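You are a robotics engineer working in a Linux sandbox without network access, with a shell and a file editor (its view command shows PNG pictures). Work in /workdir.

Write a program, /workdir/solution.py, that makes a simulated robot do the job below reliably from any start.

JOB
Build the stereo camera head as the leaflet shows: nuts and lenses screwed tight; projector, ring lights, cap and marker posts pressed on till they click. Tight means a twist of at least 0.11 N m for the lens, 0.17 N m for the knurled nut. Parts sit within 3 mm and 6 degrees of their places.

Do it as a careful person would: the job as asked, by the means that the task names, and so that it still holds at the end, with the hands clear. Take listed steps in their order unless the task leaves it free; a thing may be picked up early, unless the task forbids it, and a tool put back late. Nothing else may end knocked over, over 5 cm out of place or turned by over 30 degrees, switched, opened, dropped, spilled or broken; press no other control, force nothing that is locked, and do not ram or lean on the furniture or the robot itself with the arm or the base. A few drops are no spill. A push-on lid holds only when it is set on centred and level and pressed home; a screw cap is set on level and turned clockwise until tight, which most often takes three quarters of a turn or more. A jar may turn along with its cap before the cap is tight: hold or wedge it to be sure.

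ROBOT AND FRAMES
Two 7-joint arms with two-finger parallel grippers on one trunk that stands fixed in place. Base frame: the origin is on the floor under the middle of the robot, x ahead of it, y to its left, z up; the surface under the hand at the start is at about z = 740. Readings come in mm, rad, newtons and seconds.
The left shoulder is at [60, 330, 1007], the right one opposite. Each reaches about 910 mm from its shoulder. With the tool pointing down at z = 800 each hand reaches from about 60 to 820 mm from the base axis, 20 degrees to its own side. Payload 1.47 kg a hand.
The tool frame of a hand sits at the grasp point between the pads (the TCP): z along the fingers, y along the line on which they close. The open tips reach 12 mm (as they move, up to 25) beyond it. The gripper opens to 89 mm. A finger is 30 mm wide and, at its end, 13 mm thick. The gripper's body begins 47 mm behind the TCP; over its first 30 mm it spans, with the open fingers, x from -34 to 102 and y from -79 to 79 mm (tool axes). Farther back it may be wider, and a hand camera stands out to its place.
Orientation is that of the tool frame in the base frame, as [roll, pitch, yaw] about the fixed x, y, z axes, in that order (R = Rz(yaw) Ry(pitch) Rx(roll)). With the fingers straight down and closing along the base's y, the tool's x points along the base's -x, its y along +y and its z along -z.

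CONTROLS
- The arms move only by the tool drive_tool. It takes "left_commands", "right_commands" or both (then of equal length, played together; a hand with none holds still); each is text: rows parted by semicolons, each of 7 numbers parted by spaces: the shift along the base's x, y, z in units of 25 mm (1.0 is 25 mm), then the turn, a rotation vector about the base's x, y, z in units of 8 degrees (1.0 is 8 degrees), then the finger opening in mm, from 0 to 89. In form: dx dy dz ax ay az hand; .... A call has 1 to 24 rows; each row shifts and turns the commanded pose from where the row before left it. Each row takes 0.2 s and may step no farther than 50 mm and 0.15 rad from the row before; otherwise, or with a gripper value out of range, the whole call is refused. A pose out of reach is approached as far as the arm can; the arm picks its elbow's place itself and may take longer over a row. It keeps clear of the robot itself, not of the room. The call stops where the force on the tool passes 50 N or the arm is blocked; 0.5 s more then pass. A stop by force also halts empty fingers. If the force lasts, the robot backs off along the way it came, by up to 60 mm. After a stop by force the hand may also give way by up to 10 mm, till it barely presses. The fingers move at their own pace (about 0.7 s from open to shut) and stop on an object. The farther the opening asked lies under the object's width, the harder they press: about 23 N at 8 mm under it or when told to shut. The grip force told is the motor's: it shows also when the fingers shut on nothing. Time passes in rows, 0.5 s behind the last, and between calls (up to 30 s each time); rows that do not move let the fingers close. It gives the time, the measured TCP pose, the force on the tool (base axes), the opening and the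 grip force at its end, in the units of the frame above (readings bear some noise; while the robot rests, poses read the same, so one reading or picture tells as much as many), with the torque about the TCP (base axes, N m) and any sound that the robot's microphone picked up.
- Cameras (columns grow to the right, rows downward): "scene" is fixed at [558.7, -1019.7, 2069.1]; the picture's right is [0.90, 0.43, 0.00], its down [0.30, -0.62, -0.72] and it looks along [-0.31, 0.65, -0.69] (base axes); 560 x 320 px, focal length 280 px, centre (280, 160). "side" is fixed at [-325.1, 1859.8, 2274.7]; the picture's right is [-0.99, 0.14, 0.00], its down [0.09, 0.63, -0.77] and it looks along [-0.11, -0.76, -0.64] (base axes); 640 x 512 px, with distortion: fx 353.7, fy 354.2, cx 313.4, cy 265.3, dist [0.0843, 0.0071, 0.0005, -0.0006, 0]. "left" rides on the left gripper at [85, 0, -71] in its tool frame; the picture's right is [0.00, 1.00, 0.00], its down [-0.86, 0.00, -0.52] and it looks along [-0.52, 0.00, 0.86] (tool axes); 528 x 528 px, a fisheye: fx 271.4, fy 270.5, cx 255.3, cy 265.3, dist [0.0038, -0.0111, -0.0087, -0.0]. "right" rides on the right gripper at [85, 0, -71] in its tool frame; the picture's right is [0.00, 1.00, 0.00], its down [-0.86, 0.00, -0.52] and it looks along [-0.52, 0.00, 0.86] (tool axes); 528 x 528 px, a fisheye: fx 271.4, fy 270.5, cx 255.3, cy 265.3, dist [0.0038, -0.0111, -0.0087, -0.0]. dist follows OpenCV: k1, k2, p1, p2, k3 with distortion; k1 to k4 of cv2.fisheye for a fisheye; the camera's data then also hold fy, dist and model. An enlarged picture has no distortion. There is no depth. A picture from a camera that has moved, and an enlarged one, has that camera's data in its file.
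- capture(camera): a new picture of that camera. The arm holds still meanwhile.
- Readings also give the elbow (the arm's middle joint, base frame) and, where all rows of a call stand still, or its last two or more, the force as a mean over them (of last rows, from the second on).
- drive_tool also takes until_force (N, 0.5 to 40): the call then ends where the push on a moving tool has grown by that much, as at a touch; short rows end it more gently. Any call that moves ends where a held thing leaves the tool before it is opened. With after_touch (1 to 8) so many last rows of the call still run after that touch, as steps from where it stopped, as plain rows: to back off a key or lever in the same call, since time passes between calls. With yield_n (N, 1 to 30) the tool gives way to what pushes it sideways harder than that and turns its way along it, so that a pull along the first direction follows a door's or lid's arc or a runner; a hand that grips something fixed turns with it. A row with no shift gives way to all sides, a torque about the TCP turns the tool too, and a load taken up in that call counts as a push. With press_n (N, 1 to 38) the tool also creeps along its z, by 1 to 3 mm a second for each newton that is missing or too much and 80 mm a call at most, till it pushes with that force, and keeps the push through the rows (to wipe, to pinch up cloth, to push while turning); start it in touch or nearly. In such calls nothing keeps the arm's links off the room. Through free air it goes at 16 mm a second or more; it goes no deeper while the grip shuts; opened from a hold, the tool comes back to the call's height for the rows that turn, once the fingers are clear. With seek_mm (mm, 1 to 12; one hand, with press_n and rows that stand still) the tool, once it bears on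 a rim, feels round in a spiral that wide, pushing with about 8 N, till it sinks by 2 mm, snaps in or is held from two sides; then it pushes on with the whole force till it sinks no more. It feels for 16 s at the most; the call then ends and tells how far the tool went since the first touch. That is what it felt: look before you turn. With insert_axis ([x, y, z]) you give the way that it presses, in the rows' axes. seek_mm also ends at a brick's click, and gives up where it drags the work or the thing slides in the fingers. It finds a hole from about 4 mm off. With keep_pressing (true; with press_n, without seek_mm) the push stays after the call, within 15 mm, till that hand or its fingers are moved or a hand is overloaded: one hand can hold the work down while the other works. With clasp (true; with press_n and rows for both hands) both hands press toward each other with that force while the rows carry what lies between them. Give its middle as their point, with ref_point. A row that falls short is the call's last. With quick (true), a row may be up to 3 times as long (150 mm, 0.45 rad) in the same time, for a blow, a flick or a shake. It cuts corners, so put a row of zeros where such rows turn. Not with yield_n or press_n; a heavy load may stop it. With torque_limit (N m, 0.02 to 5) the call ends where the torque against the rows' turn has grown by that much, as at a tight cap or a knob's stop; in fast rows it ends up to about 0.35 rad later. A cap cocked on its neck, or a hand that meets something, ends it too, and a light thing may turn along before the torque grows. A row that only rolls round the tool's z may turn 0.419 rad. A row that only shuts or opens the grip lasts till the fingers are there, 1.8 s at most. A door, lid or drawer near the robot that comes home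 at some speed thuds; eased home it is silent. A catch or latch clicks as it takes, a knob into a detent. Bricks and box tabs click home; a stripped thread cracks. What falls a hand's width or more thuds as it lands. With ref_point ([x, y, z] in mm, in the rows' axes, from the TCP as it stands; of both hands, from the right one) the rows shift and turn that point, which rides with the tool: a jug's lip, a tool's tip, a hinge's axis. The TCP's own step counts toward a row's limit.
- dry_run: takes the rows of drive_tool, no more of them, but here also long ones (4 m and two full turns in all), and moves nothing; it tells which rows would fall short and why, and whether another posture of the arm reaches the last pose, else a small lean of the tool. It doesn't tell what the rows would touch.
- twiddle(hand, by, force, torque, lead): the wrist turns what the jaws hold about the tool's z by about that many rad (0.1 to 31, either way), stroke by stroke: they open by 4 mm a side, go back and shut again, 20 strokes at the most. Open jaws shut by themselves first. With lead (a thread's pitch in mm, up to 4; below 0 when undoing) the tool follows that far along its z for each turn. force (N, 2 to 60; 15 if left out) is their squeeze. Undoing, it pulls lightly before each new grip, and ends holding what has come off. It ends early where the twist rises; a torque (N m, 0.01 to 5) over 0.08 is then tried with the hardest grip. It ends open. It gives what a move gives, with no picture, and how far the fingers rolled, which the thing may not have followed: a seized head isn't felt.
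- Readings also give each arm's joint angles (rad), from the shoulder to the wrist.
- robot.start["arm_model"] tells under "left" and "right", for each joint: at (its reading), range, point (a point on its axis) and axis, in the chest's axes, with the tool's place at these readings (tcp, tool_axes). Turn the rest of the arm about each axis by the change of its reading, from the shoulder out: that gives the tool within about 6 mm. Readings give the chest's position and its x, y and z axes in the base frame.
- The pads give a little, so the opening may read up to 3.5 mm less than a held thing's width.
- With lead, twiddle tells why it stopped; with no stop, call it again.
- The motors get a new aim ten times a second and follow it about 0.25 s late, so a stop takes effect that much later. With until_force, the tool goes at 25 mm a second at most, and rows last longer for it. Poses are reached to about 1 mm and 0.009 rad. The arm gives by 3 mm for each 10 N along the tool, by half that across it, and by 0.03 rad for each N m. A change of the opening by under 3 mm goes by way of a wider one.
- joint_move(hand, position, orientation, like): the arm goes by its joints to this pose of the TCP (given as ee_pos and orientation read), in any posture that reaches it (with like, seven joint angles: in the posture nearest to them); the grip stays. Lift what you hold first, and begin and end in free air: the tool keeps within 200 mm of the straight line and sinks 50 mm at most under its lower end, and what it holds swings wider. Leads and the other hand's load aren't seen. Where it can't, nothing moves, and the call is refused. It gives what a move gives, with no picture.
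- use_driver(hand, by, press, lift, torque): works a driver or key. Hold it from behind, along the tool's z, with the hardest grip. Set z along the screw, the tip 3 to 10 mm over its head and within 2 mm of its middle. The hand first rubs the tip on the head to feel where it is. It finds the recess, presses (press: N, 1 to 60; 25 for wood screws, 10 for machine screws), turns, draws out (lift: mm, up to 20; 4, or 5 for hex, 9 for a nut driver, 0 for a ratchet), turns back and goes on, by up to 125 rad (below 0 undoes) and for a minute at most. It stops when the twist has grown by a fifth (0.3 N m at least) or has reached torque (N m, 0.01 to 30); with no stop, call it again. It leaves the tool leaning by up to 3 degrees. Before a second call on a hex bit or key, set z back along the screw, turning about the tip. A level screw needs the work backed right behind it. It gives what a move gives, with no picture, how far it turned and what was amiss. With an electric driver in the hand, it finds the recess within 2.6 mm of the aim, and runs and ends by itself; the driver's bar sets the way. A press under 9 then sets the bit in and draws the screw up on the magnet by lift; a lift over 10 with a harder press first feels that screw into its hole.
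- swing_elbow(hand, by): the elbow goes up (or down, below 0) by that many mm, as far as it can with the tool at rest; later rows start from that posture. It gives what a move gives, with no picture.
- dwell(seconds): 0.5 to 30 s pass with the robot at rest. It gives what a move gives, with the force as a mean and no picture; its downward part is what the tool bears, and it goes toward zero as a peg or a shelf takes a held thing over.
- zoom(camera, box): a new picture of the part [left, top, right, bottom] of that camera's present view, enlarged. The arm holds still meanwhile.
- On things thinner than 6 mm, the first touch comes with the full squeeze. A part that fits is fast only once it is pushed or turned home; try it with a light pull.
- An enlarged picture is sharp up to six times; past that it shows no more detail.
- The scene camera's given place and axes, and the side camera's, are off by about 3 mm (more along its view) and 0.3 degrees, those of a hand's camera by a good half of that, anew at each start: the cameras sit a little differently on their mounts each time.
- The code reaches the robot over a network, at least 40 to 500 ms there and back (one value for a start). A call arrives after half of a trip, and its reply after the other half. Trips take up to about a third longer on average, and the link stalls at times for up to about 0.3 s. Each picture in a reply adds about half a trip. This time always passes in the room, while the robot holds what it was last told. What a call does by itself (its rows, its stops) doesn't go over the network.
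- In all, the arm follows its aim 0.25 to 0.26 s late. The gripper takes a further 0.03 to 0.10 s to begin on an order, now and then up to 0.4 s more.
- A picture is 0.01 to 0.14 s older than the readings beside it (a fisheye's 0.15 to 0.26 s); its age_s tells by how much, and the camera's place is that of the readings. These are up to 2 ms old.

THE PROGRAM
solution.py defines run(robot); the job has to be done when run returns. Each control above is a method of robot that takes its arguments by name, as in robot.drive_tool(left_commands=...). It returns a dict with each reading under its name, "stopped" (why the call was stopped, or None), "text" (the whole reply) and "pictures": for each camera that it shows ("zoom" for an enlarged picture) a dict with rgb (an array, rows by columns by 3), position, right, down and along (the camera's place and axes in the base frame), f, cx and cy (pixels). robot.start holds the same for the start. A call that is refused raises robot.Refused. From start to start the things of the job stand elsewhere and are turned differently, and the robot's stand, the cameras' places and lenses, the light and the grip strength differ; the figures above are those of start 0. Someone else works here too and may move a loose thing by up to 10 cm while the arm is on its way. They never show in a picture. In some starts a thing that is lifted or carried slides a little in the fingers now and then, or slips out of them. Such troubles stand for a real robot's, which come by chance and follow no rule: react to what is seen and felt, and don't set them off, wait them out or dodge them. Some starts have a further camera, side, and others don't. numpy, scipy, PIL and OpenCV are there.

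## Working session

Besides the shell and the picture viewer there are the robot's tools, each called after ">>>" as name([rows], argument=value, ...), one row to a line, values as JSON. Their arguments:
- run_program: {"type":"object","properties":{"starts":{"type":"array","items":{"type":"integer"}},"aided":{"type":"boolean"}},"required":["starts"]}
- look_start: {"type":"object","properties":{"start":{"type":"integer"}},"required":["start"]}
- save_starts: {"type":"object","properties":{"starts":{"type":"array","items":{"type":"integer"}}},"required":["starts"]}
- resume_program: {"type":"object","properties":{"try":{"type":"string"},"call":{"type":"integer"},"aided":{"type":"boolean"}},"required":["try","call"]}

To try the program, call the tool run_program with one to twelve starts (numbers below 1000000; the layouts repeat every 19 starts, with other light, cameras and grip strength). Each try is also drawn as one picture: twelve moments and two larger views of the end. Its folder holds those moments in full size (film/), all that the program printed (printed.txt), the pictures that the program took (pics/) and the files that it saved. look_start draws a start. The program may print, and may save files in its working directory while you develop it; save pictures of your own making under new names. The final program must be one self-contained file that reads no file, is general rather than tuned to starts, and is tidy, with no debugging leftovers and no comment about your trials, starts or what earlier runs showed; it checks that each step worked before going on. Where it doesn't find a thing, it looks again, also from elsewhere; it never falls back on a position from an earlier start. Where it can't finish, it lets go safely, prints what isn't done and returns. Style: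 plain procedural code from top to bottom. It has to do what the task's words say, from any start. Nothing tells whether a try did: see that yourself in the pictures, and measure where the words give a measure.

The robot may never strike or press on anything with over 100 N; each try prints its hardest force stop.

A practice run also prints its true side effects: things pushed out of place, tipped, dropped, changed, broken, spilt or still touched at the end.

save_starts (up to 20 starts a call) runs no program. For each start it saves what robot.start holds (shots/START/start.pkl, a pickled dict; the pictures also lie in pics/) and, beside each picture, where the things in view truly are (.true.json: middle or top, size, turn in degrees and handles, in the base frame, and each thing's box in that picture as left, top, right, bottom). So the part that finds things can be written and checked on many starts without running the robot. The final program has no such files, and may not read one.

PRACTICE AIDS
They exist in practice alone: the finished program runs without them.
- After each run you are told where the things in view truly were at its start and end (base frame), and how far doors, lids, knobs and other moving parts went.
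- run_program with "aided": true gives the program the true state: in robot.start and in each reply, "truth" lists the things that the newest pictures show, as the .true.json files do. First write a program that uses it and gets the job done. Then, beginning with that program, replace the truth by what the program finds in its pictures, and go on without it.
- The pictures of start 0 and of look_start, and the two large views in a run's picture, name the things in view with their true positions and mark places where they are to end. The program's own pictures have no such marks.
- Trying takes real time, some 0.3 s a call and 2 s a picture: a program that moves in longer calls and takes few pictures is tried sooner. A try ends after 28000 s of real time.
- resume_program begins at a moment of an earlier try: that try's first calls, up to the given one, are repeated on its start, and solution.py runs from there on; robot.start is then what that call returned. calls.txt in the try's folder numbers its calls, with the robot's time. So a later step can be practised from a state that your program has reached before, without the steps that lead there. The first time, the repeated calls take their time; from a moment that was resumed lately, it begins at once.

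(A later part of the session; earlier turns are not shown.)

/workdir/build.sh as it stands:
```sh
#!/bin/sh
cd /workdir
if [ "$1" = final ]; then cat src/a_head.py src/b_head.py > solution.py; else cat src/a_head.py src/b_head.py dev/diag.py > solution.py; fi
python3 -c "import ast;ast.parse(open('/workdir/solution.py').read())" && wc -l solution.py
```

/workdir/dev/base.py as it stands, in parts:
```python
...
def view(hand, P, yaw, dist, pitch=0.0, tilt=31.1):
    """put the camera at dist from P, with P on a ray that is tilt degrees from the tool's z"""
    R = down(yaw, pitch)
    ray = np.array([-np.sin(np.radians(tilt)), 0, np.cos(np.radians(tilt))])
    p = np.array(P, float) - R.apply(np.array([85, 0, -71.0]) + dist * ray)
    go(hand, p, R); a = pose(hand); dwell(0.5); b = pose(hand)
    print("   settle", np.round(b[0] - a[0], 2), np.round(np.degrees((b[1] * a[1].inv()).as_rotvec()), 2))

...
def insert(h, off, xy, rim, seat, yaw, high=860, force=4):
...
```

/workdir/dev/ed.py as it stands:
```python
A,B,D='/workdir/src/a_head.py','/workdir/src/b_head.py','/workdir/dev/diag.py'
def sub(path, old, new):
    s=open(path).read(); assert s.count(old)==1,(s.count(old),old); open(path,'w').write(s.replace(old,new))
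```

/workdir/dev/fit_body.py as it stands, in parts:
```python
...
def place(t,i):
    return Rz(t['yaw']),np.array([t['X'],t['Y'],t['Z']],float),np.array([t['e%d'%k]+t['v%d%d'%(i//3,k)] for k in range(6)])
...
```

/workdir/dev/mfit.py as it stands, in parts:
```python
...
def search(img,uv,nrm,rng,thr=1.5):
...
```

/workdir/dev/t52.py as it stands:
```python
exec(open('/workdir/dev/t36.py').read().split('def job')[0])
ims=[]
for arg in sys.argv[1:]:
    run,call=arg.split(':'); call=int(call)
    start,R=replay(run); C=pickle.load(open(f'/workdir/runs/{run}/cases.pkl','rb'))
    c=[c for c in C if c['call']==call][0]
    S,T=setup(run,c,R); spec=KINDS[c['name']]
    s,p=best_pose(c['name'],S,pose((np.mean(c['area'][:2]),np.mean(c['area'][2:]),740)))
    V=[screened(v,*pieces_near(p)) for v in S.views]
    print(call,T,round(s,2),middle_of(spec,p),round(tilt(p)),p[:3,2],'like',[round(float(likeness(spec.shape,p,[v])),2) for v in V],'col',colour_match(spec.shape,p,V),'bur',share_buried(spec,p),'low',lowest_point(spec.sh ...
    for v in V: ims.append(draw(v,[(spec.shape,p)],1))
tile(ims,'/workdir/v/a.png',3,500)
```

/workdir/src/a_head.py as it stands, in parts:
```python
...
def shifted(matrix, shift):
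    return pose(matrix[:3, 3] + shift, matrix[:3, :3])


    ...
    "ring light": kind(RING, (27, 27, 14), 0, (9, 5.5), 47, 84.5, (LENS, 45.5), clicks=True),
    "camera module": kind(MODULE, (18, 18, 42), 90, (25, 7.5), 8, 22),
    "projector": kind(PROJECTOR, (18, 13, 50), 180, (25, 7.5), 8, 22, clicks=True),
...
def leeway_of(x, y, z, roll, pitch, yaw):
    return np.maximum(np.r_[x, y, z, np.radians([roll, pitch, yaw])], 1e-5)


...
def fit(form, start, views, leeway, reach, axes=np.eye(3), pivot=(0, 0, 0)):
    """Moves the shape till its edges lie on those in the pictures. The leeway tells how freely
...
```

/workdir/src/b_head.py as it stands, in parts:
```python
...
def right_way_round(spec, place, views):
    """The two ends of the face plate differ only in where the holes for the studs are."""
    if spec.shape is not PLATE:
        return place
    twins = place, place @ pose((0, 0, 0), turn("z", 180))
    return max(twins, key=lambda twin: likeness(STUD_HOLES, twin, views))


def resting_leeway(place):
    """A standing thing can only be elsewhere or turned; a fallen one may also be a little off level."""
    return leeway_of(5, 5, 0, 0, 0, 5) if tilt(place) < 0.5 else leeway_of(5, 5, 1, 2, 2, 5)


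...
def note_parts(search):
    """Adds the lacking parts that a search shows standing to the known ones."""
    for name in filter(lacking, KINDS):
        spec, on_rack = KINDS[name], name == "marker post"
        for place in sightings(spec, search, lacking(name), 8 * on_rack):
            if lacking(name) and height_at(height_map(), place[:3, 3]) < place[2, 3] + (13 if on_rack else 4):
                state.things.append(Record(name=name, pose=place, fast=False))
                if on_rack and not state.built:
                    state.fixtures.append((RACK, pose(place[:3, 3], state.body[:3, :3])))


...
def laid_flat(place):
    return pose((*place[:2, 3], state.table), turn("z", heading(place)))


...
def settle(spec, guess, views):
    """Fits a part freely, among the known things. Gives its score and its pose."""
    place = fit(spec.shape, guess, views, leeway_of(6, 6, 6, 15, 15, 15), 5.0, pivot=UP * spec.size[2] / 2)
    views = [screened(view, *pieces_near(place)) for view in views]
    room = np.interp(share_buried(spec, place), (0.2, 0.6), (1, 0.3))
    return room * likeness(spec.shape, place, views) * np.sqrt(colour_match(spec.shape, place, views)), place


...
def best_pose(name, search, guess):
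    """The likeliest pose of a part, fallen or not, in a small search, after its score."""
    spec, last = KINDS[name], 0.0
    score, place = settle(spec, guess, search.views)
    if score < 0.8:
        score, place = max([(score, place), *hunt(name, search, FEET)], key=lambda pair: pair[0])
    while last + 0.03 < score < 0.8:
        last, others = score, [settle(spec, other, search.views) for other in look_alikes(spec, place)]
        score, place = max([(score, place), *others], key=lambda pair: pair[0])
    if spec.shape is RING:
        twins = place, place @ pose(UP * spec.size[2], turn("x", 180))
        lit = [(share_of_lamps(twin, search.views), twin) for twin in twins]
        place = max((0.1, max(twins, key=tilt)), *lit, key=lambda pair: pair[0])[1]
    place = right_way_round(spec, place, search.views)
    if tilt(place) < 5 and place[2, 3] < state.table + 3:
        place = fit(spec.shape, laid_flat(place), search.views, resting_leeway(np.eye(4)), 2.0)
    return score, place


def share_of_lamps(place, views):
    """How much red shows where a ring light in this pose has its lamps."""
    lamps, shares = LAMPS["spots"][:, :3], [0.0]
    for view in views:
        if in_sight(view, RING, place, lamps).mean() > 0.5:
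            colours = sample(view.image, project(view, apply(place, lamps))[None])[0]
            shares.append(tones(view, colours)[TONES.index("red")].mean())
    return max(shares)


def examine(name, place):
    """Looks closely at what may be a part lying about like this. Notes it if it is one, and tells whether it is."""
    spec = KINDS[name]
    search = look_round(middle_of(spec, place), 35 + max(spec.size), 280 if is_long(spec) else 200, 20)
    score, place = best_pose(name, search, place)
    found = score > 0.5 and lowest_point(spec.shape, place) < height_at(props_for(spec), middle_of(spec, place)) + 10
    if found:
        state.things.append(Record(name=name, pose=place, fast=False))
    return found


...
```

```bash
cd /workdir; wc -l dev/t60.out; cat dev/t60.out | sed -e 's/camera module/module/; s/marker post/post/; s/ring light/ring/; s/face plate/plate/' | sort -k5 -n | awk '{printf "%s:%s %s %s>%s d%s t%s %s | ", substr($1,1,3) "_" substr($1,10),$2,$3,$4,$5,$7,$9,substr($10,1,1)}' | fold -w 220
```

```text
133 dev/t60.out
028_215:89 projector 0.0>0.0 d44.8 t6 T | 032_309:1278 ring 0.14>0.0 d-1 t120 T | 032_309:945 ring 0.15>0.0 d-1 t120 T | 031_198:206 nut 0.21>0.07 d208.7 t70 T | 028_210:293 lens 0.17>0.08 d195.8 t171 T | 032_309:1303 ri
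ng 0.08>0.08 d-1 t95 T | 032_309:970 ring 0.08>0.08 d-1 t96 T | 032_309:1228 ring 0.09>0.09 d-1 t95 T | 032_309:1382 ring 0.1>0.09 d-1 t99 T | 032_309:411 ring 0.09>0.09 d-1 t95 T | 032_309:607 ring 0.1>0.09 d-1 t96 T | 
032_309:614 ring 0.09>0.09 d-1 t95 T | 032_309:889 ring 0.09>0.09 d-1 t95 T | 032_309:896 ring 0.08>0.09 d-1 t99 T | 032_309:1051 ring 0.09>0.1 d-1 t95 T | 032_309:1140 ring 0.11>0.1 d-1 t100 T | 032_309:1221 ring 0.1>0.
1 d-1 t104 T | 032_309:1421 ring 0.1>0.1 d-1 t110 T | 032_309:404 ring 0.09>0.1 d-1 t96 T | 032_309:1007 ring 0.16>0.11 d-1 t110 T | 032_309:398 ring 0.14>0.12 d-1 t108 T | 032_309:1016 ring 0.25>0.13 d-1 t116 T | 032_30
9:1350 ring 0.26>0.13 d-1 t115 T | 032_309:418 ring 0.27>0.13 d-1 t114 T | 032_309:449 ring 0.13>0.13 d-1 t110 T | 028_210:300 lens 0.17>0.14 d196.8 t168 T | 032_309:457 ring 0.25>0.14 d-1 t114 T | 032_309:464 ring 0.26>
0.15 d-1 t115 T | 032_311:246 post 0.15>0.15 d-1 t51 T | 028_210:461 lens 0.18>0.16 d114.3 t98 T | 032_309:1196 ring 0.26>0.16 d-1 t114 T | 032_309:1343 ring 0.17>0.16 d-1 t93 T | 032_309:903 ring 0.26>0.16 d-1 t114 T | 
034_306:344 nut 0.3>0.16 d134.1 t104 T | 032_311:680 post 0.17>0.17 d-1 t16 T | 032_309:1154 ring 0.21>0.18 d-1 t121 T | 032_311:739 post 0.17>0.18 d-1 t16 T | 032_309:1114 ring 0.19>0.19 d-1 t93 T | 032_309:1147 ring 0.
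2>0.19 d-1 t114 T | 032_309:1235 ring 0.2>0.19 d-1 t120 T | 032_309:1399 ring 0.19>0.19 d-1 t120 T | 032_309:936 ring 0.21>0.19 d-1 t111 T | 032_309:977 ring 0.21>0.19 d-1 t119 T | 032_311:261 post 0.2>0.19 d-1 t47 T | 0
32_311:755 post 0.18>0.19 d-1 t12 T | 032_309:1320 ring 0.2>0.2 d-1 t120 T | 032_309:1356 ring 0.2>0.2 d-1 t95 T | 032_311:710 post 0.16>0.2 d-1 t88 T | 032_309:1023 ring 0.27>0.21 d-1 t114 T | 032_311:177 post 0.2>0.21 
d-1 t1 T | 032_311:205 nut 0.24>0.21 d-1 t63 T | 032_311:701 post 0.19>0.21 d-1 t83 T | 031_198:214 nut 0.25>0.22 d337.2 t95 T | 032_309:1441 ring 0.22>0.22 d-1 t93 T | 032_309:1105 ring 0.23>0.23 d-1 t111 T | 032_309:62
2 ring 0.32>0.23 d-1 t101 T | 032_311:184 post 0.23>0.23 d-1 t62 T | 032_311:254 post 0.23>0.23 d-1 t53 T | 032_309:1187 ring 0.24>0.24 d-1 t94 F | 032_309:1311 ring 0.36>0.24 d-1 t101 T | 032_311:191 post 0.23>0.24 d-1 
t52 T | 032_311:718 post 0.24>0.24 d-1 t97 T | 032_311:746 post 0.24>0.25 d-1 t107 T | 034_309:316 nut 0.25>0.25 d204.6 t118 T | 031_198:221 nut 0.24>0.26 d439.0 t86 T | 032_309:1269 ring 0.27>0.26 d-1 t94 F | 032_309:66
2 ring 0.23>0.26 d-1 t96 T | 032_309:1430 ring 0.27>0.27 d-1 t114 T | 032_309:653 ring 0.28>0.27 d-1 t92 F | 032_309:1390 ring 0.3>0.28 d-1 t102 T | 031_198:192 nut 0.27>0.29 d136.5 t62 T | 031_198:199 nut 0.34>0.29 d80.
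1 t73 T | 032_309:985 ring 0.29>0.29 d-1 t102 T | 034_306:443 nut 0.28>0.29 d149.4 t104 T | 034_309:418 nut 0.3>0.29 d142.9 t100 T | 032_309:1094 ring 0.32>0.32 d-1 t109 T | 032_309:1072 ring 0.33>0.33 d-1 t91 T | 032_30
9:1258 ring 0.38>0.37 d-1 t106 T | 032_309:925 ring 0.37>0.37 d-1 t109 T | 032_311:212 nut 0.37>0.37 d-1 t99 T | 032_309:1176 ring 0.37>0.38 d-1 t107 T | 032_309:669 ring 0.36>0.38 d-1 t104 T | 032_309:1059 ring 0.4>0.4 
d-1 t99 T | 031_198:168 nut 0.35>0.41 d139.4 t105 T | 031_210:491 post 0.67>0.7 d1.2 t88 T | 028_215:501 post 0.68>0.71 d0.7 t90 T | 031_198:250 nut 0.48>0.71 d5.1 t89 T | 031_210:515 post 0.7>0.71 d0.8 t88 T | 031_210:5
58 post 0.7>0.71 d0.7 t88 T | 031_210:503 post 0.71>0.72 d0.5 t88 T | 034_309:120 module 0.56>0.72 d0.9 t0 T | 031_198:185 nut 0.72>0.73 d2.0 t91 T | 031_210:579 post 0.69>0.73 d0.7 t88 T | 032_311:219 nut 0.61>0.73 d-1 
t91 T | 028_210:307 lens 0.73>0.74 d0.6 t89 T | 028_210:344 lens 0.73>0.74 d0.6 t89 T | 028_210:384 lens 0.72>0.74 d0.6 t89 T | 028_210:454 lens 0.71>0.74 d0.5 t89 T | 028_210:468 lens 0.73>0.74 d0.8 t89 T | 028_210:601 
lens 0.72>0.74 d0.6 t89 T | 028_220:107 module 0.71>0.74 d1.2 t0 T | 028_210:286 lens 0.71>0.75 d0.6 t88 T | 028_210:337 lens 0.67>0.75 d0.9 t89 T | 028_210:414 lens 0.71>0.75 d0.6 t89 T | 028_210:531 lens 0.75>0.75 d0.4
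 t89 T | 028_210:571 lens 0.74>0.75 d0.4 t89 T | 028_220:318 lens 0.7>0.75 d1.3 t89 T | 032_310:478 post 0.72>0.75 d-1 t88 T | 028_210:370 lens 0.75>0.76 d0.3 t89 T | 028_210:447 lens 0.73>0.76 d0.6 t89 T | 028_210:498 l
ens 0.74>0.76 d0.5 t89 T | 028_210:557 lens 0.73>0.76 d0.5 t89 T | 030_237:136 module 0.71>0.76 d1.8 t0 T | 032_311:468 lens 0.53>0.76 d-1 t86 T | 032_307:56 projector 0.74>0.77 d-1 t0 T | 032_310:455 post 0.73>0.77 d-1 
t88 T | 031_199:147 nut 0.77>0.78 d0.7 t0 T | 031_245:217 nut 0.74>0.78 d0.9 t0 T | 034_306:267 nut 0.75>0.78 d0.9 t0 T | 028_210:79 module 0.76>0.79 d0.3 t0 T | 028_245:159 nut 0.71>0.79 d1.0 t0 T | 031_198:284 nut 0.81
>0.79 d1.1 t0 T | 031_215:240 lens 0.7>0.79 d1.3 t0 T | 028_228:57 projector 0.79>0.8 d0.5 t0 T | 028_215:79 projector 0.76>0.81 d1.1 t91 T | 028_215:137 projector 0.78>0.83 d0.8 t0 T | 028_220:337 lens 0.8>0.83 d0.6 t0 
T | 030_237:102 module 0.58>0.83 d1.1 t0 T | 031_199:276 lens 0.8>0.83 d0.9 t0 T | 034_309:532 lens 0.69>0.84 d1.6 t0 T | 032_311:282 nut 0.78>0.85 d-1 t0 T | 032_311:502 lens 0.77>0.87 d-1 t0 T | 032_309:690 ring 0.57>0
.95 d-1 t0 T | 
```

```bash
cd /workdir; export OMP_NUM_THREADS=1 OPENBLAS_NUM_THREADS=1; python3 - <<'E'
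exec(open('/workdir/dev/ed.py').read())
sub(B, '''        place = fit(spec.shape, laid_flat(place), search.views, resting_leeway(np.eye(4)), 2.0)
    return score, place
''', '''        place = fit(spec.shape, laid_flat(place), search.views, resting_leeway(np.eye(4)), 2.0)
    return settle(spec, place, [aligned(view, spec.shape, place) for view in search.views])[0], place


def aligned(view, form, place):
    """The view with its camera shifted by the little that it disagrees on where a shape is."""
    miss = fit(form, place, [view], leeway_of(1, 1, 1, 0, 0, 0), 2.5)[:3, 3] - place[:3, 3]
    return Record(**{**vars(view), "mount": shifted(view.mount, -miss)})
''')
sub(B, "found = score > 0.5 and", "found = score > 0.55 and")
E
awk 'length>120' src/*.py; ./build.sh final; python3 -m pyflakes solution.py 2>&1 | head; python3 - <<'E'
import ast,re
src=open('/workdir/solution.py').read(); t=ast.parse(src)
names=[n.name for n in t.body if isinstance(n,(ast.FunctionDef,ast.ClassDef))]+[x.id for n in t.body if isinstance(n,ast.Assign) for y in n.targets for x in ast.walk(y) if isinstance(x,ast.Name)]
print([n for n in names if len(re.findall(r'\b'+n+r'\b',src))<2])
import builtins,symtable
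import sys; sys.path.insert(0,'/workdir'); import solution
def walk(s):
    for y in s.get_symbols():
        if y.is_global() and not hasattr(solution,y.get_name()) and not hasattr(builtins,y.get_name()): print('undefined',s.get_name(),y.get_name())
        if s.get_type()=='function' and y.is_assigned() and not y.is_referenced() and y.get_name()!='_' and not any(y.get_name() in [z.get_name() for z in c.get_symbols()] for c in s.get_children()): print('unused',s.get_name(),y.get_name())
    for c in s.get_children(): walk(c)
walk(symtable.symtable(src,'s','exec'))
E
timeout 200 python3 dev/t52.py 034_start309:120 032_start311:212; cp src/a_head.py dev/a_v8.py; cp src/b_head.py dev/b_v8.py
```

```text
1767 solution.py
python3.13: No module named pyflakes
['run']
undefined top z
unused shape width
unused moved shift
unused cube z
unused edge_misfits track
unused solid_corners cos
unused solid_corners sin
unused cross spare
unused cross bend
unused cross level
unused take_stock trusted
unused free_spots points
unused free_spots heights
unused free_spots maps
120 [([700.0, 354.0, 761.0], 0), ([349.0, -286.0, 761.0], 0)] 0.72 [ 348.47 -285.31  761.  ] 0 [-0. -0.  1.] like [0.27, 0.7, 0.68] col 0.76813626 bur 0.0 low 740.2499997404086
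212 [] 0.37 [452.96 186.58 764.74] 99 [ 0.03 -0.99 -0.16] like [0.5, 0.47, 0.14] col 0.90544903 bur 0.0 low 751.3776707028778
```

>>> run_program(starts=[314,315,316,317,318,319,320,321,322,323], aided=false)

```text
start 314: the program ran to its end; ended at 898 s after 461 calls; force stops 0; side effects: none; picture: runs/035_start314/film.png
truly, at the start (base frame, mm): face plate middle [558.0, 62.0, 744.0], turned -89.0 degrees; camera module middle [329.0, 292.0, 761.0], turned 175.0 degrees; camera module middle [389.0, -203.0, 761.0], turned 130.0 degrees; dot projector middle [321.0, -138.0, 765.0], turned 93.0 degrees; diffuser cap middle [323.0, -200.0, 746.0], turned 175.0 degrees; lens middle [340.0, 178.0, 759.0], turned 140.0 degrees; ring light middle [458.0, 264.0, 747.0], turned -142.0 degrees; knurled nut middle [272.0, 123.0, 748.0], turned -128.0 degrees; lens middle [361.0, -415.0, 759.0], turned 174.0 degrees; ring light middle [509.0, -218.0, 747.0], turned 10.0 degrees; knurled nut middle [392.0, -292.0, 748.0], turned 4.0 degrees; marker post middle [310.0, 50.0, 789.0], turned 90.0 degrees; marker post middle [310.0, -10.0, 789.0], turned 90.0 degrees; marker post middle [310.0, -70.0, 789.0], turned 90.0 degrees; stereo head body middle [445.0, -10.0, 767.0], turned -90.0 degrees; leaflet middle [802.0, -61.0, 873.0], turned -96.0 degrees
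truly, at the end (base frame, mm): face plate middle [446.0, -16.0, 782.0], turned -90.0 degrees; camera module middle [445.0, 49.0, 769.0], turned -178.0 degrees; camera module middle [446.0, -79.0, 769.0], turned -178.0 degrees; dot projector middle [446.0, -15.0, 773.0], turned 90.0 degrees; diffuser cap middle [446.0, -15.0, 795.0], turned 176.0 degrees; lens middle [445.0, 49.0, 805.0], turned 127.0 degrees; ring light middle [446.0, 48.0, 794.0], turned -171.0 degrees; knurled nut middle [453.0, 105.0, 795.0], turned -133.0 degrees; lens middle [446.0, -79.0, 805.0], turned -134.0 degrees; ring light middle [447.0, -80.0, 794.0], turned 42.0 degrees; knurled nut middle [454.0, -135.0, 795.0], turned 1.0 degrees; marker post middle [395.0, 85.0, 789.0], turned 106.0 degrees; marker post middle [396.0, -125.0, 789.0], turned 60.0 degrees; marker post middle [496.0, -45.0, 789.0], turned 90.0 degrees; yellow plug middle [472.0, -508.0, 746.0], turned 0.0 degrees; red plug middle [295.0, -518.0, 747.0], turned 0.0 degrees
Trying again: the lens is not where it was.
The stereo camera head is built.

start 315: the program ran to its end; ended at 1323 s after 609 calls; force stops 0; side effects: none; picture: runs/035_start315/film.png
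truly, at the start (base frame, mm): face plate middle [669.0, 28.0, 744.0], turned -87.0 degrees; camera module middle [680.0, 367.0, 761.0], turned 46.0 degrees; camera module middle [344.0, -295.0, 761.0], turned -12.0 degrees; dot projector middle [378.0, 177.0, 765.0], turned 28.0 degrees; diffuser cap middle [308.0, -130.0, 746.0], turned -133.0 degrees; lens middle [484.0, 252.0, 759.0], turned -85.0 degrees; ring light middle [624.0, 235.0, 747.0], turned 94.0 degrees; knurled nut middle [522.0, 322.0, 748.0], turned 25.0 degrees; lens middle [485.0, -212.0, 759.0], turned -57.0 degrees; ring light middle [403.0, -151.0, 747.0], turned -90.0 degrees; knurled nut middle [585.0, -226.0, 748.0], turned 49.0 degrees; marker post middle [360.0, 100.0, 789.0], turned 90.0 degrees; marker post middle [360.0, 40.0, 789.0], turned 90.0 degrees; marker post middle [360.0, -20.0, 789.0], turned 90.0 degrees; stereo head body middle [495.0, 40.0, 767.0], turned -90.0 degrees; leaflet middle [851.0, 115.0, 873.0], turned -89.0 degrees
truly, at the end (base frame, mm): face plate middle [489.0, 36.0, 782.0], turned -90.0 degrees; camera module middle [489.0, 100.0, 769.0], turned 0.0 degrees; camera module middle [489.0, -29.0, 769.0], turned 1.0 degrees; dot projector middle [489.0, 35.0, 773.0], turned 89.0 degrees; diffuser cap middle [489.0, 35.0, 795.0], turned -118.0 degrees; lens middle [489.0, 100.0, 805.0], turned -101.0 degrees; ring light middle [489.0, 100.0, 794.0], turned 79.0 degrees; knurled nut middle [498.0, 155.0, 795.0], turned -23.0 degrees; lens middle [489.0, -29.0, 805.0], turned -26.0 degrees; ring light middle [489.0, -28.0, 794.0], turned -75.0 degrees; knurled nut middle [496.0, -85.0, 795.0], turned 159.0 degrees; marker post middle [440.0, 136.0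, 789.0], turned 104.0 degrees; marker post middle [438.0, -74.0, 789.0], turned 75.0 degrees; marker post middle [539.0, 5.0, 789.0], turned 90.0 degrees; red plug middle [345.0, -468.0, 747.0], turned 0.0 degrees; white plug middle [434.0, -515.0, 746.0], turned 0.0 degrees
Trying again: the nut slipped out of the fingers.
Trying again: the fingers did not get the nut.
Trying again: the fingers did not get the nut.
Trying again: the fingers did not get the nut.
The stereo camera head is built.

start 316: the program ran to its end; ended at 888 s after 485 calls; force stops 0; side effects: none; picture: runs/035_start316/film.png
truly, at the start (base frame, mm): face plate middle [735.0, -6.0, 744.0], turned 101.0 degrees; camera module middle [592.0, 287.0, 761.0], turned -49.0 degrees; camera module middle [428.0, -248.0, 761.0], turned -87.0 degrees; dot projector middle [407.0, 242.0, 765.0], turned -41.0 degrees; diffuser cap middle [451.0, -150.0, 746.0], turned -74.0 degrees; lens middle [514.0, 322.0, 759.0], turned -93.0 degrees; ring light middle [673.0, 204.0, 747.0], turned -166.0 degrees; knurled nut middle [520.0, 214.0, 748.0], turned -26.0 degrees; lens middle [592.0, -184.0, 759.0], turned 130.0 degrees; ring light middle [690.0, -198.0, 747.0], turned -130.0 degrees; knurled nut middle [564.0, -291.0, 748.0], turned 17.0 degrees; marker post middle [410.0, 100.0, 789.0], turned 90.0 degrees; marker post middle [410.0, 40.0, 789.0], turned 90.0 degrees; marker post middle [410.0, -20.0, 789.0], turned 90.0 degrees; stereo head body middle [545.0, 40.0, 767.0], turned -90.0 degrees; red plug middle [395.0, -468.0, 747.0], turned 0.0 degrees
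truly, at the end (base frame, mm): face plate middle [544.0, 36.0, 782.0], turned -91.0 degrees; camera module middle [546.0, 101.0, 769.0], turned -91.0 degrees; camera module middle [542.0, -27.0, 769.0], turned -90.0 degrees; dot projector middle [544.0, 37.0, 773.0], turned -91.0 degrees; diffuser cap middle [544.0, 37.0, 795.0], turned -75.0 degrees; lens middle [546.0, 101.0, 805.0], turned -123.0 degrees; ring light middle [545.0, 100.0, 794.0], turned 178.0 degrees; knurled nut middle [555.0, 157.0, 795.0], turned -60.0 degrees; lens middle [542.0, -27.0, 805.0], turned 160.0 degrees; ring light middle [542.0, -28.0, 794.0], turned -102.0 degrees; knurled nut middle [549.0, -83.0, 795.0], turned 21.0 degrees; marker post middle [496.0, 138.0, 789.0], turned 103.0 degrees; marker post middle [491.0, -72.0, 789.0], turned 74.0 degrees; marker post middle [593.0, 6.0, 789.0], turned 88.0 degrees; red plug middle [395.0, -468.0, 747.0], turned 0.0 degrees; white plug middle [484.0, -515.0, 746.0], turned 0.0 degrees
Trying again: the camera module is not where it was.
The stereo camera head is built.

start 317: the program ran to its end; ended at 1026 s after 476 calls; force stops 0; side effects: none; picture: runs/035_start317/film.png
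truly, at the start (base frame, mm): face plate middle [679.0, 55.0, 744.0], turned 101.0 degrees; camera module middle [416.0, 315.0, 761.0], turned 40.0 degrees; camera module middle [617.0, -334.0, 761.0], turned 173.0 degrees; dot projector middle [524.0, 234.0, 765.0], turned 95.0 degrees; diffuser cap middle [732.0, -145.0, 746.0], turned 67.0 degrees; lens middle [590.0, 250.0, 759.0], turned 82.0 degrees; ring light middle [589.0, 322.0, 747.0], turned -79.0 degrees; knurled nut middle [467.0, 257.0, 748.0], turned 133.0 degrees; lens middle [573.0, -204.0, 759.0], turned 136.0 degrees; ring light middle [686.0, -222.0, 747.0], turned -61.0 degrees; knurled nut middle [419.0, -190.0, 748.0], turned -14.0 degrees; marker post middle [410.0, 100.0, 789.0], turned 90.0 degrees; marker post middle [410.0, 40.0, 789.0], turned 90.0 degrees; marker post middle [410.0, -20.0, 789.0], turned 90.0 degrees; stereo head body middle [545.0, 40.0, 767.0], turned -90.0 degrees; red plug middle [395.0, -468.0, 747.0], turned 0.0 degrees
truly, at the end (base frame, mm): face plate middle [545.0, 41.0, 782.0], turned -90.0 degrees; camera module middle [543.0, 105.0, 769.0], turned 1.0 degrees; camera module middle [544.0, -23.0, 769.0], turned -178.0 degrees; dot projector middle [544.0, 41.0, 773.0], turned 90.0 degrees; diffuser cap middle [544.0, 41.0, 795.0], turned 132.0 degrees; lens middle [543.0, 105.0, 805.0], turned 68.0 degrees; ring light middle [544.0, 105.0, 794.0], turned -108.0 degrees; knurled nut middle [551.0, 161.0, 795.0], turned 86.0 degrees; lens middle [544.0, -23.0, 805.0], turned 154.0 degrees; ring light middle [545.0, -23.0, 794.0], turned -46.0 degrees; knurled nut middle [553.0, -79.0, 795.0], turned -35.0 degrees; marker post middle [493.0, 140.0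, 789.0], turned 106.0 degrees; marker post middle [495.0, -70.0, 789.0], turned 75.0 degrees; marker post middle [594.0, 11.0, 789.0], turned 75.0 degrees; red plug middle [395.0, -468.0, 747.0], turned 0.0 degrees; white plug middle [484.0, -515.0, 746.0], turned 0.0 degrees
Trying again: the nut is not where it was.
The stereo camera head is built.

start 318: the program ran to its end; ended at 918 s after 508 calls; force stops 0; side effects: none; picture: runs/035_start318/film.png
truly, at the start (base frame, mm): face plate middle [725.0, -26.0, 744.0], turned -87.0 degrees; camera module middle [486.0, 178.0, 761.0], turned 134.0 degrees; camera module middle [453.0, -283.0, 761.0], turned -118.0 degrees; dot projector middle [412.0, 222.0, 765.0], turned 180.0 degrees; diffuser cap middle [387.0, -168.0, 746.0], turned 119.0 degrees; lens middle [756.0, 195.0, 759.0], turned 3.0 degrees; ring light middle [611.0, 202.0, 747.0], turned -33.0 degrees; knurled nut middle [501.0, 341.0, 748.0], turned 11.0 degrees; lens middle [398.0, -362.0, 759.0], turned 82.0 degrees; ring light middle [703.0, -257.0, 747.0], turned 109.0 degrees; knurled nut middle [470.0, -222.0, 748.0], turned -145.0 degrees; marker post middle [410.0, 50.0, 789.0], turned 90.0 degrees; marker post middle [410.0, -10.0, 789.0], turned 90.0 degrees; marker post middle [410.0, -70.0, 789.0], turned 90.0 degrees; stereo head body middle [545.0, -10.0, 767.0], turned -90.0 degrees
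truly, at the end (base frame, mm): face plate middle [544.0, -13.0, 782.0], turned -91.0 degrees; camera module middle [545.0, 52.0, 769.0], turned 91.0 degrees; camera module middle [543.0, -76.0, 769.0], turned -90.0 degrees; dot projector middle [544.0, -12.0, 773.0], turned 89.0 degrees; diffuser cap middle [544.0, -12.0, 795.0], turned 130.0 degrees; lens middle [545.0, 52.0, 805.0], turned -57.0 degrees; ring light middle [545.0, 51.0, 794.0], turned -50.0 degrees; knurled nut middle [553.0, 108.0, 795.0], turned -39.0 degrees; lens middle [543.0, -76.0, 805.0], turned 112.0 degrees; ring light middle [542.0, -77.0, 794.0], turned 121.0 degrees; knurled nut middle [550.0, -132.0, 795.0], turned -156.0 degrees; marker post middle [495.0, 89.0, 789.0], turned 104.0 degrees; marker post middle [492.0, -121.0, 789.0], turned 74.0 degrees; marker post middle [593.0, -43.0, 789.0], turned 74.0 degrees; red plug middle [395.0, -518.0, 747.0], turned 0.0 degrees; white plug middle [484.0, -565.0, 746.0], turned 0.0 degrees
Trying again: the projector is not where it was.
Trying again: the face plate slipped out of the fingers.
The stereo camera head is built.

start 319: the program ran to its end; ended at 924 s after 473 calls; force stops 0; side effects: none; picture: runs/035_start319/film.png
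truly, at the start (base frame, mm): face plate middle [688.0, 75.0, 744.0], turned -96.0 degrees; camera module middle [514.0, 274.0, 761.0], turned -158.0 degrees; camera module middle [618.0, -327.0, 761.0], turned 49.0 degrees; dot projector middle [437.0, -155.0, 765.0], turned 82.0 degrees; diffuser cap middle [569.0, -219.0, 746.0], turned -77.0 degrees; lens middle [419.0, 244.0, 759.0], turned -106.0 degrees; ring light middle [432.0, 352.0, 747.0], turned 10.0 degrees; knurled nut middle [586.0, 291.0, 748.0], turned 168.0 degrees; lens middle [740.0, -253.0, 759.0], turned 14.0 degrees; ring light middle [599.0, -150.0, 747.0], turned 70.0 degrees; knurled nut middle [620.0, -250.0, 748.0], turned -95.0 degrees; marker post middle [410.0, 100.0, 789.0], turned 90.0 degrees; marker post middle [410.0, 40.0, 789.0], turned 90.0 degrees; marker post middle [410.0, -20.0, 789.0], turned 90.0 degrees; stereo head body middle [545.0, 40.0, 767.0], turned -90.0 degrees
truly, at the end (base frame, mm): face plate middle [543.0, 39.0, 782.0], turned -90.0 degrees; camera module middle [544.0, 103.0, 769.0], turned -179.0 degrees; camera module middle [542.0, -25.0, 769.0], turned 91.0 degrees; dot projector middle [543.0, 39.0, 773.0], turned 89.0 degrees; diffuser cap middle [543.0, 39.0, 795.0], turned -64.0 degrees; lens middle [544.0, 103.0, 805.0], turned -120.0 degrees; ring light middle [544.0, 103.0, 794.0], turned -20.0 degrees; knurled nut middle [553.0, 159.0, 795.0], turned 128.0 degrees; lens middle [542.0, -25.0, 805.0], turned 31.0 degrees; ring light middle [543.0, -25.0, 794.0], turned 84.0 degrees; knurled nut middle [549.0, -81.0, 795.0], turned -106.0 degrees; marker post middle [495.0, 140.0, 789.0], turned 104.0 degrees; marker post middle [492.0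, -70.0, 789.0], turned 74.0 degrees; marker post middle [593.0, 9.0, 789.0], turned 89.0 degrees; red plug middle [395.0, -468.0, 747.0], turned 0.0 degrees; white plug middle [484.0, -515.0, 746.0], turned 0.0 degrees
Trying again: the nut slipped out of the fingers.
The stereo camera head is built.

start 320: the program ran to its end; ended at 969 s after 583 calls; force stops 0; side effects: none; picture: runs/035_start320/film.png
truly, at the start (base frame, mm): face plate middle [729.0, -76.0, 744.0], turned -91.0 degrees; camera module middle [471.0, 274.0, 761.0], turned 169.0 degrees; camera module middle [560.0, -204.0, 761.0], turned 131.0 degrees; dot projector middle [682.0, 327.0, 765.0], turned 172.0 degrees; diffuser cap middle [464.0, -336.0, 746.0], turned 104.0 degrees; lens middle [532.0, 207.0, 759.0], turned -92.0 degrees; ring light middle [718.0, 218.0, 747.0], turned -12.0 degrees; knurled nut middle [619.0, 210.0, 748.0], turned -152.0 degrees; lens middle [654.0, -240.0, 759.0], turned -121.0 degrees; ring light middle [665.0, -345.0, 747.0], turned 110.0 degrees; knurled nut middle [565.0, -315.0, 748.0], turned -2.0 degrees; marker post middle [460.0, 50.0, 789.0], turned 90.0 degrees; marker post middle [460.0, -10.0, 789.0], turned 90.0 degrees; marker post middle [460.0, -70.0, 789.0], turned 90.0 degrees; stereo head body middle [595.0, -10.0, 767.0], turned -90.0 degrees
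truly, at the end (base frame, mm): face plate middle [590.0, -18.0, 782.0], turned -88.0 degrees; camera module middle [588.0, 46.0, 769.0], turned -177.0 degrees; camera module middle [592.0, -82.0, 769.0], turned -177.0 degrees; dot projector middle [590.0, -18.0, 773.0], turned 91.0 degrees; diffuser cap middle [590.0, -18.0, 795.0], turned 136.0 degrees; lens middle [588.0, 46.0, 805.0], turned -103.0 degrees; ring light middle [587.0, 46.0, 794.0], turned -26.0 degrees; knurled nut middle [594.0, 102.0, 795.0], turned 162.0 degrees; lens middle [592.0, -82.0, 805.0], turned -103.0 degrees; ring light middle [592.0, -82.0, 794.0], turned 144.0 degrees; knurled nut middle [601.0, -138.0, 795.0], turned 6.0 degrees; marker post middle [537.0, 80.0, 789.0], turned 106.0 degrees; marker post middle [543.0, -130.0, 789.0], turned 76.0 degrees; marker post middle [641.0, -47.0, 789.0], turned 77.0 degrees; red plug middle [445.0, -518.0, 747.0], turned 0.0 degrees; white plug middle [534.0, -565.0, 746.0], turned 0.0 degrees
Trying again: the camera module is not where it was.
The stereo camera head is built.

start 321: the program ran to its end; ended at 893 s after 480 calls; force stops 0; side effects: none; picture: runs/035_start321/film.png
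truly, at the start (base frame, mm): face plate middle [761.0, -13.0, 744.0], turned 89.0 degrees; camera module middle [769.0, 211.0, 761.0], turned 7.0 degrees; camera module middle [651.0, -259.0, 761.0], turned -113.0 degrees; dot projector middle [469.0, 303.0, 765.0], turned -138.0 degrees; diffuser cap middle [478.0, -226.0, 746.0], turned 59.0 degrees; lens middle [661.0, 218.0, 759.0], turned 73.0 degrees; ring light middle [670.0, 351.0, 747.0], turned -48.0 degrees; knurled nut middle [545.0, 379.0, 748.0], turned -98.0 degrees; lens middle [670.0, -184.0, 759.0], turned 122.0 degrees; ring light middle [456.0, -107.0, 747.0], turned -84.0 degrees; knurled nut middle [495.0, -167.0, 748.0], turned 9.0 degrees; marker post middle [460.0, 100.0, 789.0], turned 90.0 degrees; marker post middle [460.0, 40.0, 789.0], turned 90.0 degrees; marker post middle [460.0, -20.0, 789.0], turned 90.0 degrees; stereo head body middle [595.0, 40.0, 767.0], turned -90.0 degrees
truly, at the end (base frame, mm): face plate middle [595.0, 40.0, 782.0], turned -90.0 degrees; camera module middle [594.0, 104.0, 769.0], turned -89.0 degrees; camera module middle [594.0, -24.0, 769.0], turned -88.0 degrees; dot projector middle [594.0, 40.0, 773.0], turned -90.0 degrees; diffuser cap middle [594.0, 40.0, 795.0], turned 72.0 degrees; lens middle [594.0, 104.0, 805.0], turned 59.0 degrees; ring light middle [594.0, 104.0, 794.0], turned -79.0 degrees; knurled nut middle [602.0, 160.0, 795.0], turned -146.0 degrees; lens middle [594.0, -24.0, 805.0], turned 140.0 degrees; ring light middle [595.0, -24.0, 794.0], turned -54.0 degrees; knurled nut middle [602.0, -80.0, 795.0], turned -20.0 degrees; marker post middle [544.0, 140.0, 789.0], turned 90.0 degrees; marker post middle [544.0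, -70.0, 789.0], turned 75.0 degrees; marker post middle [644.0, 10.0, 789.0], turned 105.0 degrees; red plug middle [445.0, -468.0, 747.0], turned 0.0 degrees; white plug middle [534.0, -515.0, 746.0], turned 0.0 degrees
The stereo camera head is built.

start 322: the program ran to its end; ended at 755 s after 440 calls; force stops 0; side effects: none; picture: runs/035_start322/film.png
truly, at the start (base frame, mm): face plate middle [637.0, -107.0, 744.0], turned -87.0 degrees; camera module middle [651.0, 153.0, 761.0], turned 161.0 degrees; camera module middle [435.0, -287.0, 761.0], turned 105.0 degrees; dot projector middle [544.0, 74.0, 765.0], turned -50.0 degrees; diffuser cap middle [661.0, -401.0, 746.0], turned -69.0 degrees; lens middle [486.0, 100.0, 759.0], turned 161.0 degrees; ring light middle [489.0, 180.0, 747.0], turned 105.0 degrees; knurled nut middle [402.0, 148.0, 748.0], turned 109.0 degrees; lens middle [526.0, -461.0, 759.0], turned 67.0 degrees; ring light middle [629.0, -300.0, 747.0], turned 93.0 degrees; knurled nut middle [404.0, -122.0, 748.0], turned 52.0 degrees; marker post middle [360.0, -50.0, 789.0], turned 90.0 degrees; marker post middle [360.0, -110.0, 789.0], turned 90.0 degrees; marker post middle [360.0, -170.0, 789.0], turned 90.0 degrees; stereo head body middle [495.0, -110.0, 767.0], turned -90.0 degrees
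truly, at the end (base frame, mm): face plate middle [491.0, -108.0, 782.0], turned -88.0 degrees; camera module middle [490.0, -45.0, 769.0], turned -178.0 degrees; camera module middle [493.0, -172.0, 769.0], turned -177.0 degrees; dot projector middle [491.0, -108.0, 773.0], turned -89.0 degrees; diffuser cap middle [491.0, -108.0, 795.0], turned -52.0 degrees; lens middle [490.0, -45.0, 805.0], turned 148.0 degrees; ring light middle [489.0, -44.0, 794.0], turned 91.0 degrees; knurled nut middle [496.0, 12.0, 795.0], turned 75.0 degrees; lens middle [493.0, -172.0, 805.0], turned 115.0 degrees; ring light middle [493.0, -172.0, 794.0], turned 110.0 degrees; knurled nut middle [502.0, -228.0, 795.0], turned 90.0 degrees; marker post middle [439.0, -10.0, 789.0], turned 92.0 degrees; marker post middle [444.0, -219.0, 789.0], turned 62.0 degrees; marker post middle [542.0, -137.0, 789.0], turned 92.0 degrees; stereo head body middle [491.0, -108.0, 767.0], turned -89.0 degrees; red plug middle [345.0, -618.0, 747.0], turned 0.0 degrees
The stereo camera head is built.

start 323: the program ran to its end; ended at 805 s after 466 calls; force stops 0; side effects: none; picture: runs/035_start323/film.png
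truly, at the start (base frame, mm): face plate middle [738.0, 13.0, 744.0], turned -90.0 degrees; camera module middle [699.0, 272.0, 761.0], turned 164.0 degrees; camera module middle [553.0, -229.0, 761.0], turned 30.0 degrees; dot projector middle [468.0, 179.0, 765.0], turned 91.0 degrees; diffuser cap middle [429.0, 112.0, 746.0], turned 123.0 degrees; lens middle [523.0, 299.0, 759.0], turned -42.0 degrees; ring light middle [545.0, 182.0, 747.0], turned -178.0 degrees; knurled nut middle [610.0, 293.0, 748.0], turned -43.0 degrees; lens middle [575.0, -403.0, 759.0], turned 93.0 degrees; ring light middle [741.0, -201.0, 747.0], turned 48.0 degrees; knurled nut middle [621.0, -211.0, 748.0], turned 160.0 degrees; marker post middle [460.0, 50.0, 789.0], turned 90.0 degrees; marker post middle [460.0, -10.0, 789.0], turned 90.0 degrees; marker post middle [460.0, -70.0, 789.0], turned 90.0 degrees; stereo head body middle [595.0, -10.0, 767.0], turned -90.0 degrees
truly, at the end (base frame, mm): face plate middle [592.0, -13.0, 782.0], turned -89.0 degrees; camera module middle [591.0, 52.0, 769.0], turned 91.0 degrees; camera module middle [592.0, -76.0, 769.0], turned 92.0 degrees; dot projector middle [591.0, -12.0, 773.0], turned 90.0 degrees; diffuser cap middle [591.0, -12.0, 795.0], turned 123.0 degrees; lens middle [591.0, 52.0, 805.0], turned -55.0 degrees; ring light middle [591.0, 51.0, 794.0], turned 168.0 degrees; knurled nut middle [599.0, 108.0, 795.0], turned -80.0 degrees; lens middle [592.0, -76.0, 805.0], turned 125.0 degrees; ring light middle [592.0, -77.0, 794.0], turned 80.0 degrees; knurled nut middle [600.0, -132.0, 795.0], turned 166.0 degrees; marker post middle [541.0, 88.0, 789.0], turned 105.0 degrees; marker post middle [542.0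, -122.0, 789.0], turned 75.0 degrees; marker post middle [642.0, -42.0, 789.0], turned 75.0 degrees; red plug middle [445.0, -518.0, 747.0], turned 0.0 degrees; white plug middle [534.0, -565.0, 746.0], turned 0.0 degrees
The stereo camera head is built.
```

```bash
cd /workdir; cp solution.py dev/solution_v8_final.py; ls runs/035_start315 | head; ls runs/035_start315/pics | wc -l; cat runs/035_start315/printed.txt; grep -rl "truly" runs/035_start315 | head
```

```text
calls.txt
film
film.png
pics
printed.txt
solution.py
322
Trying again: the nut slipped out of the fingers.
Trying again: the fingers did not get the nut.
Trying again: the fingers did not get the nut.
Trying again: the fingers did not get the nut.
The stereo camera head is built.
```

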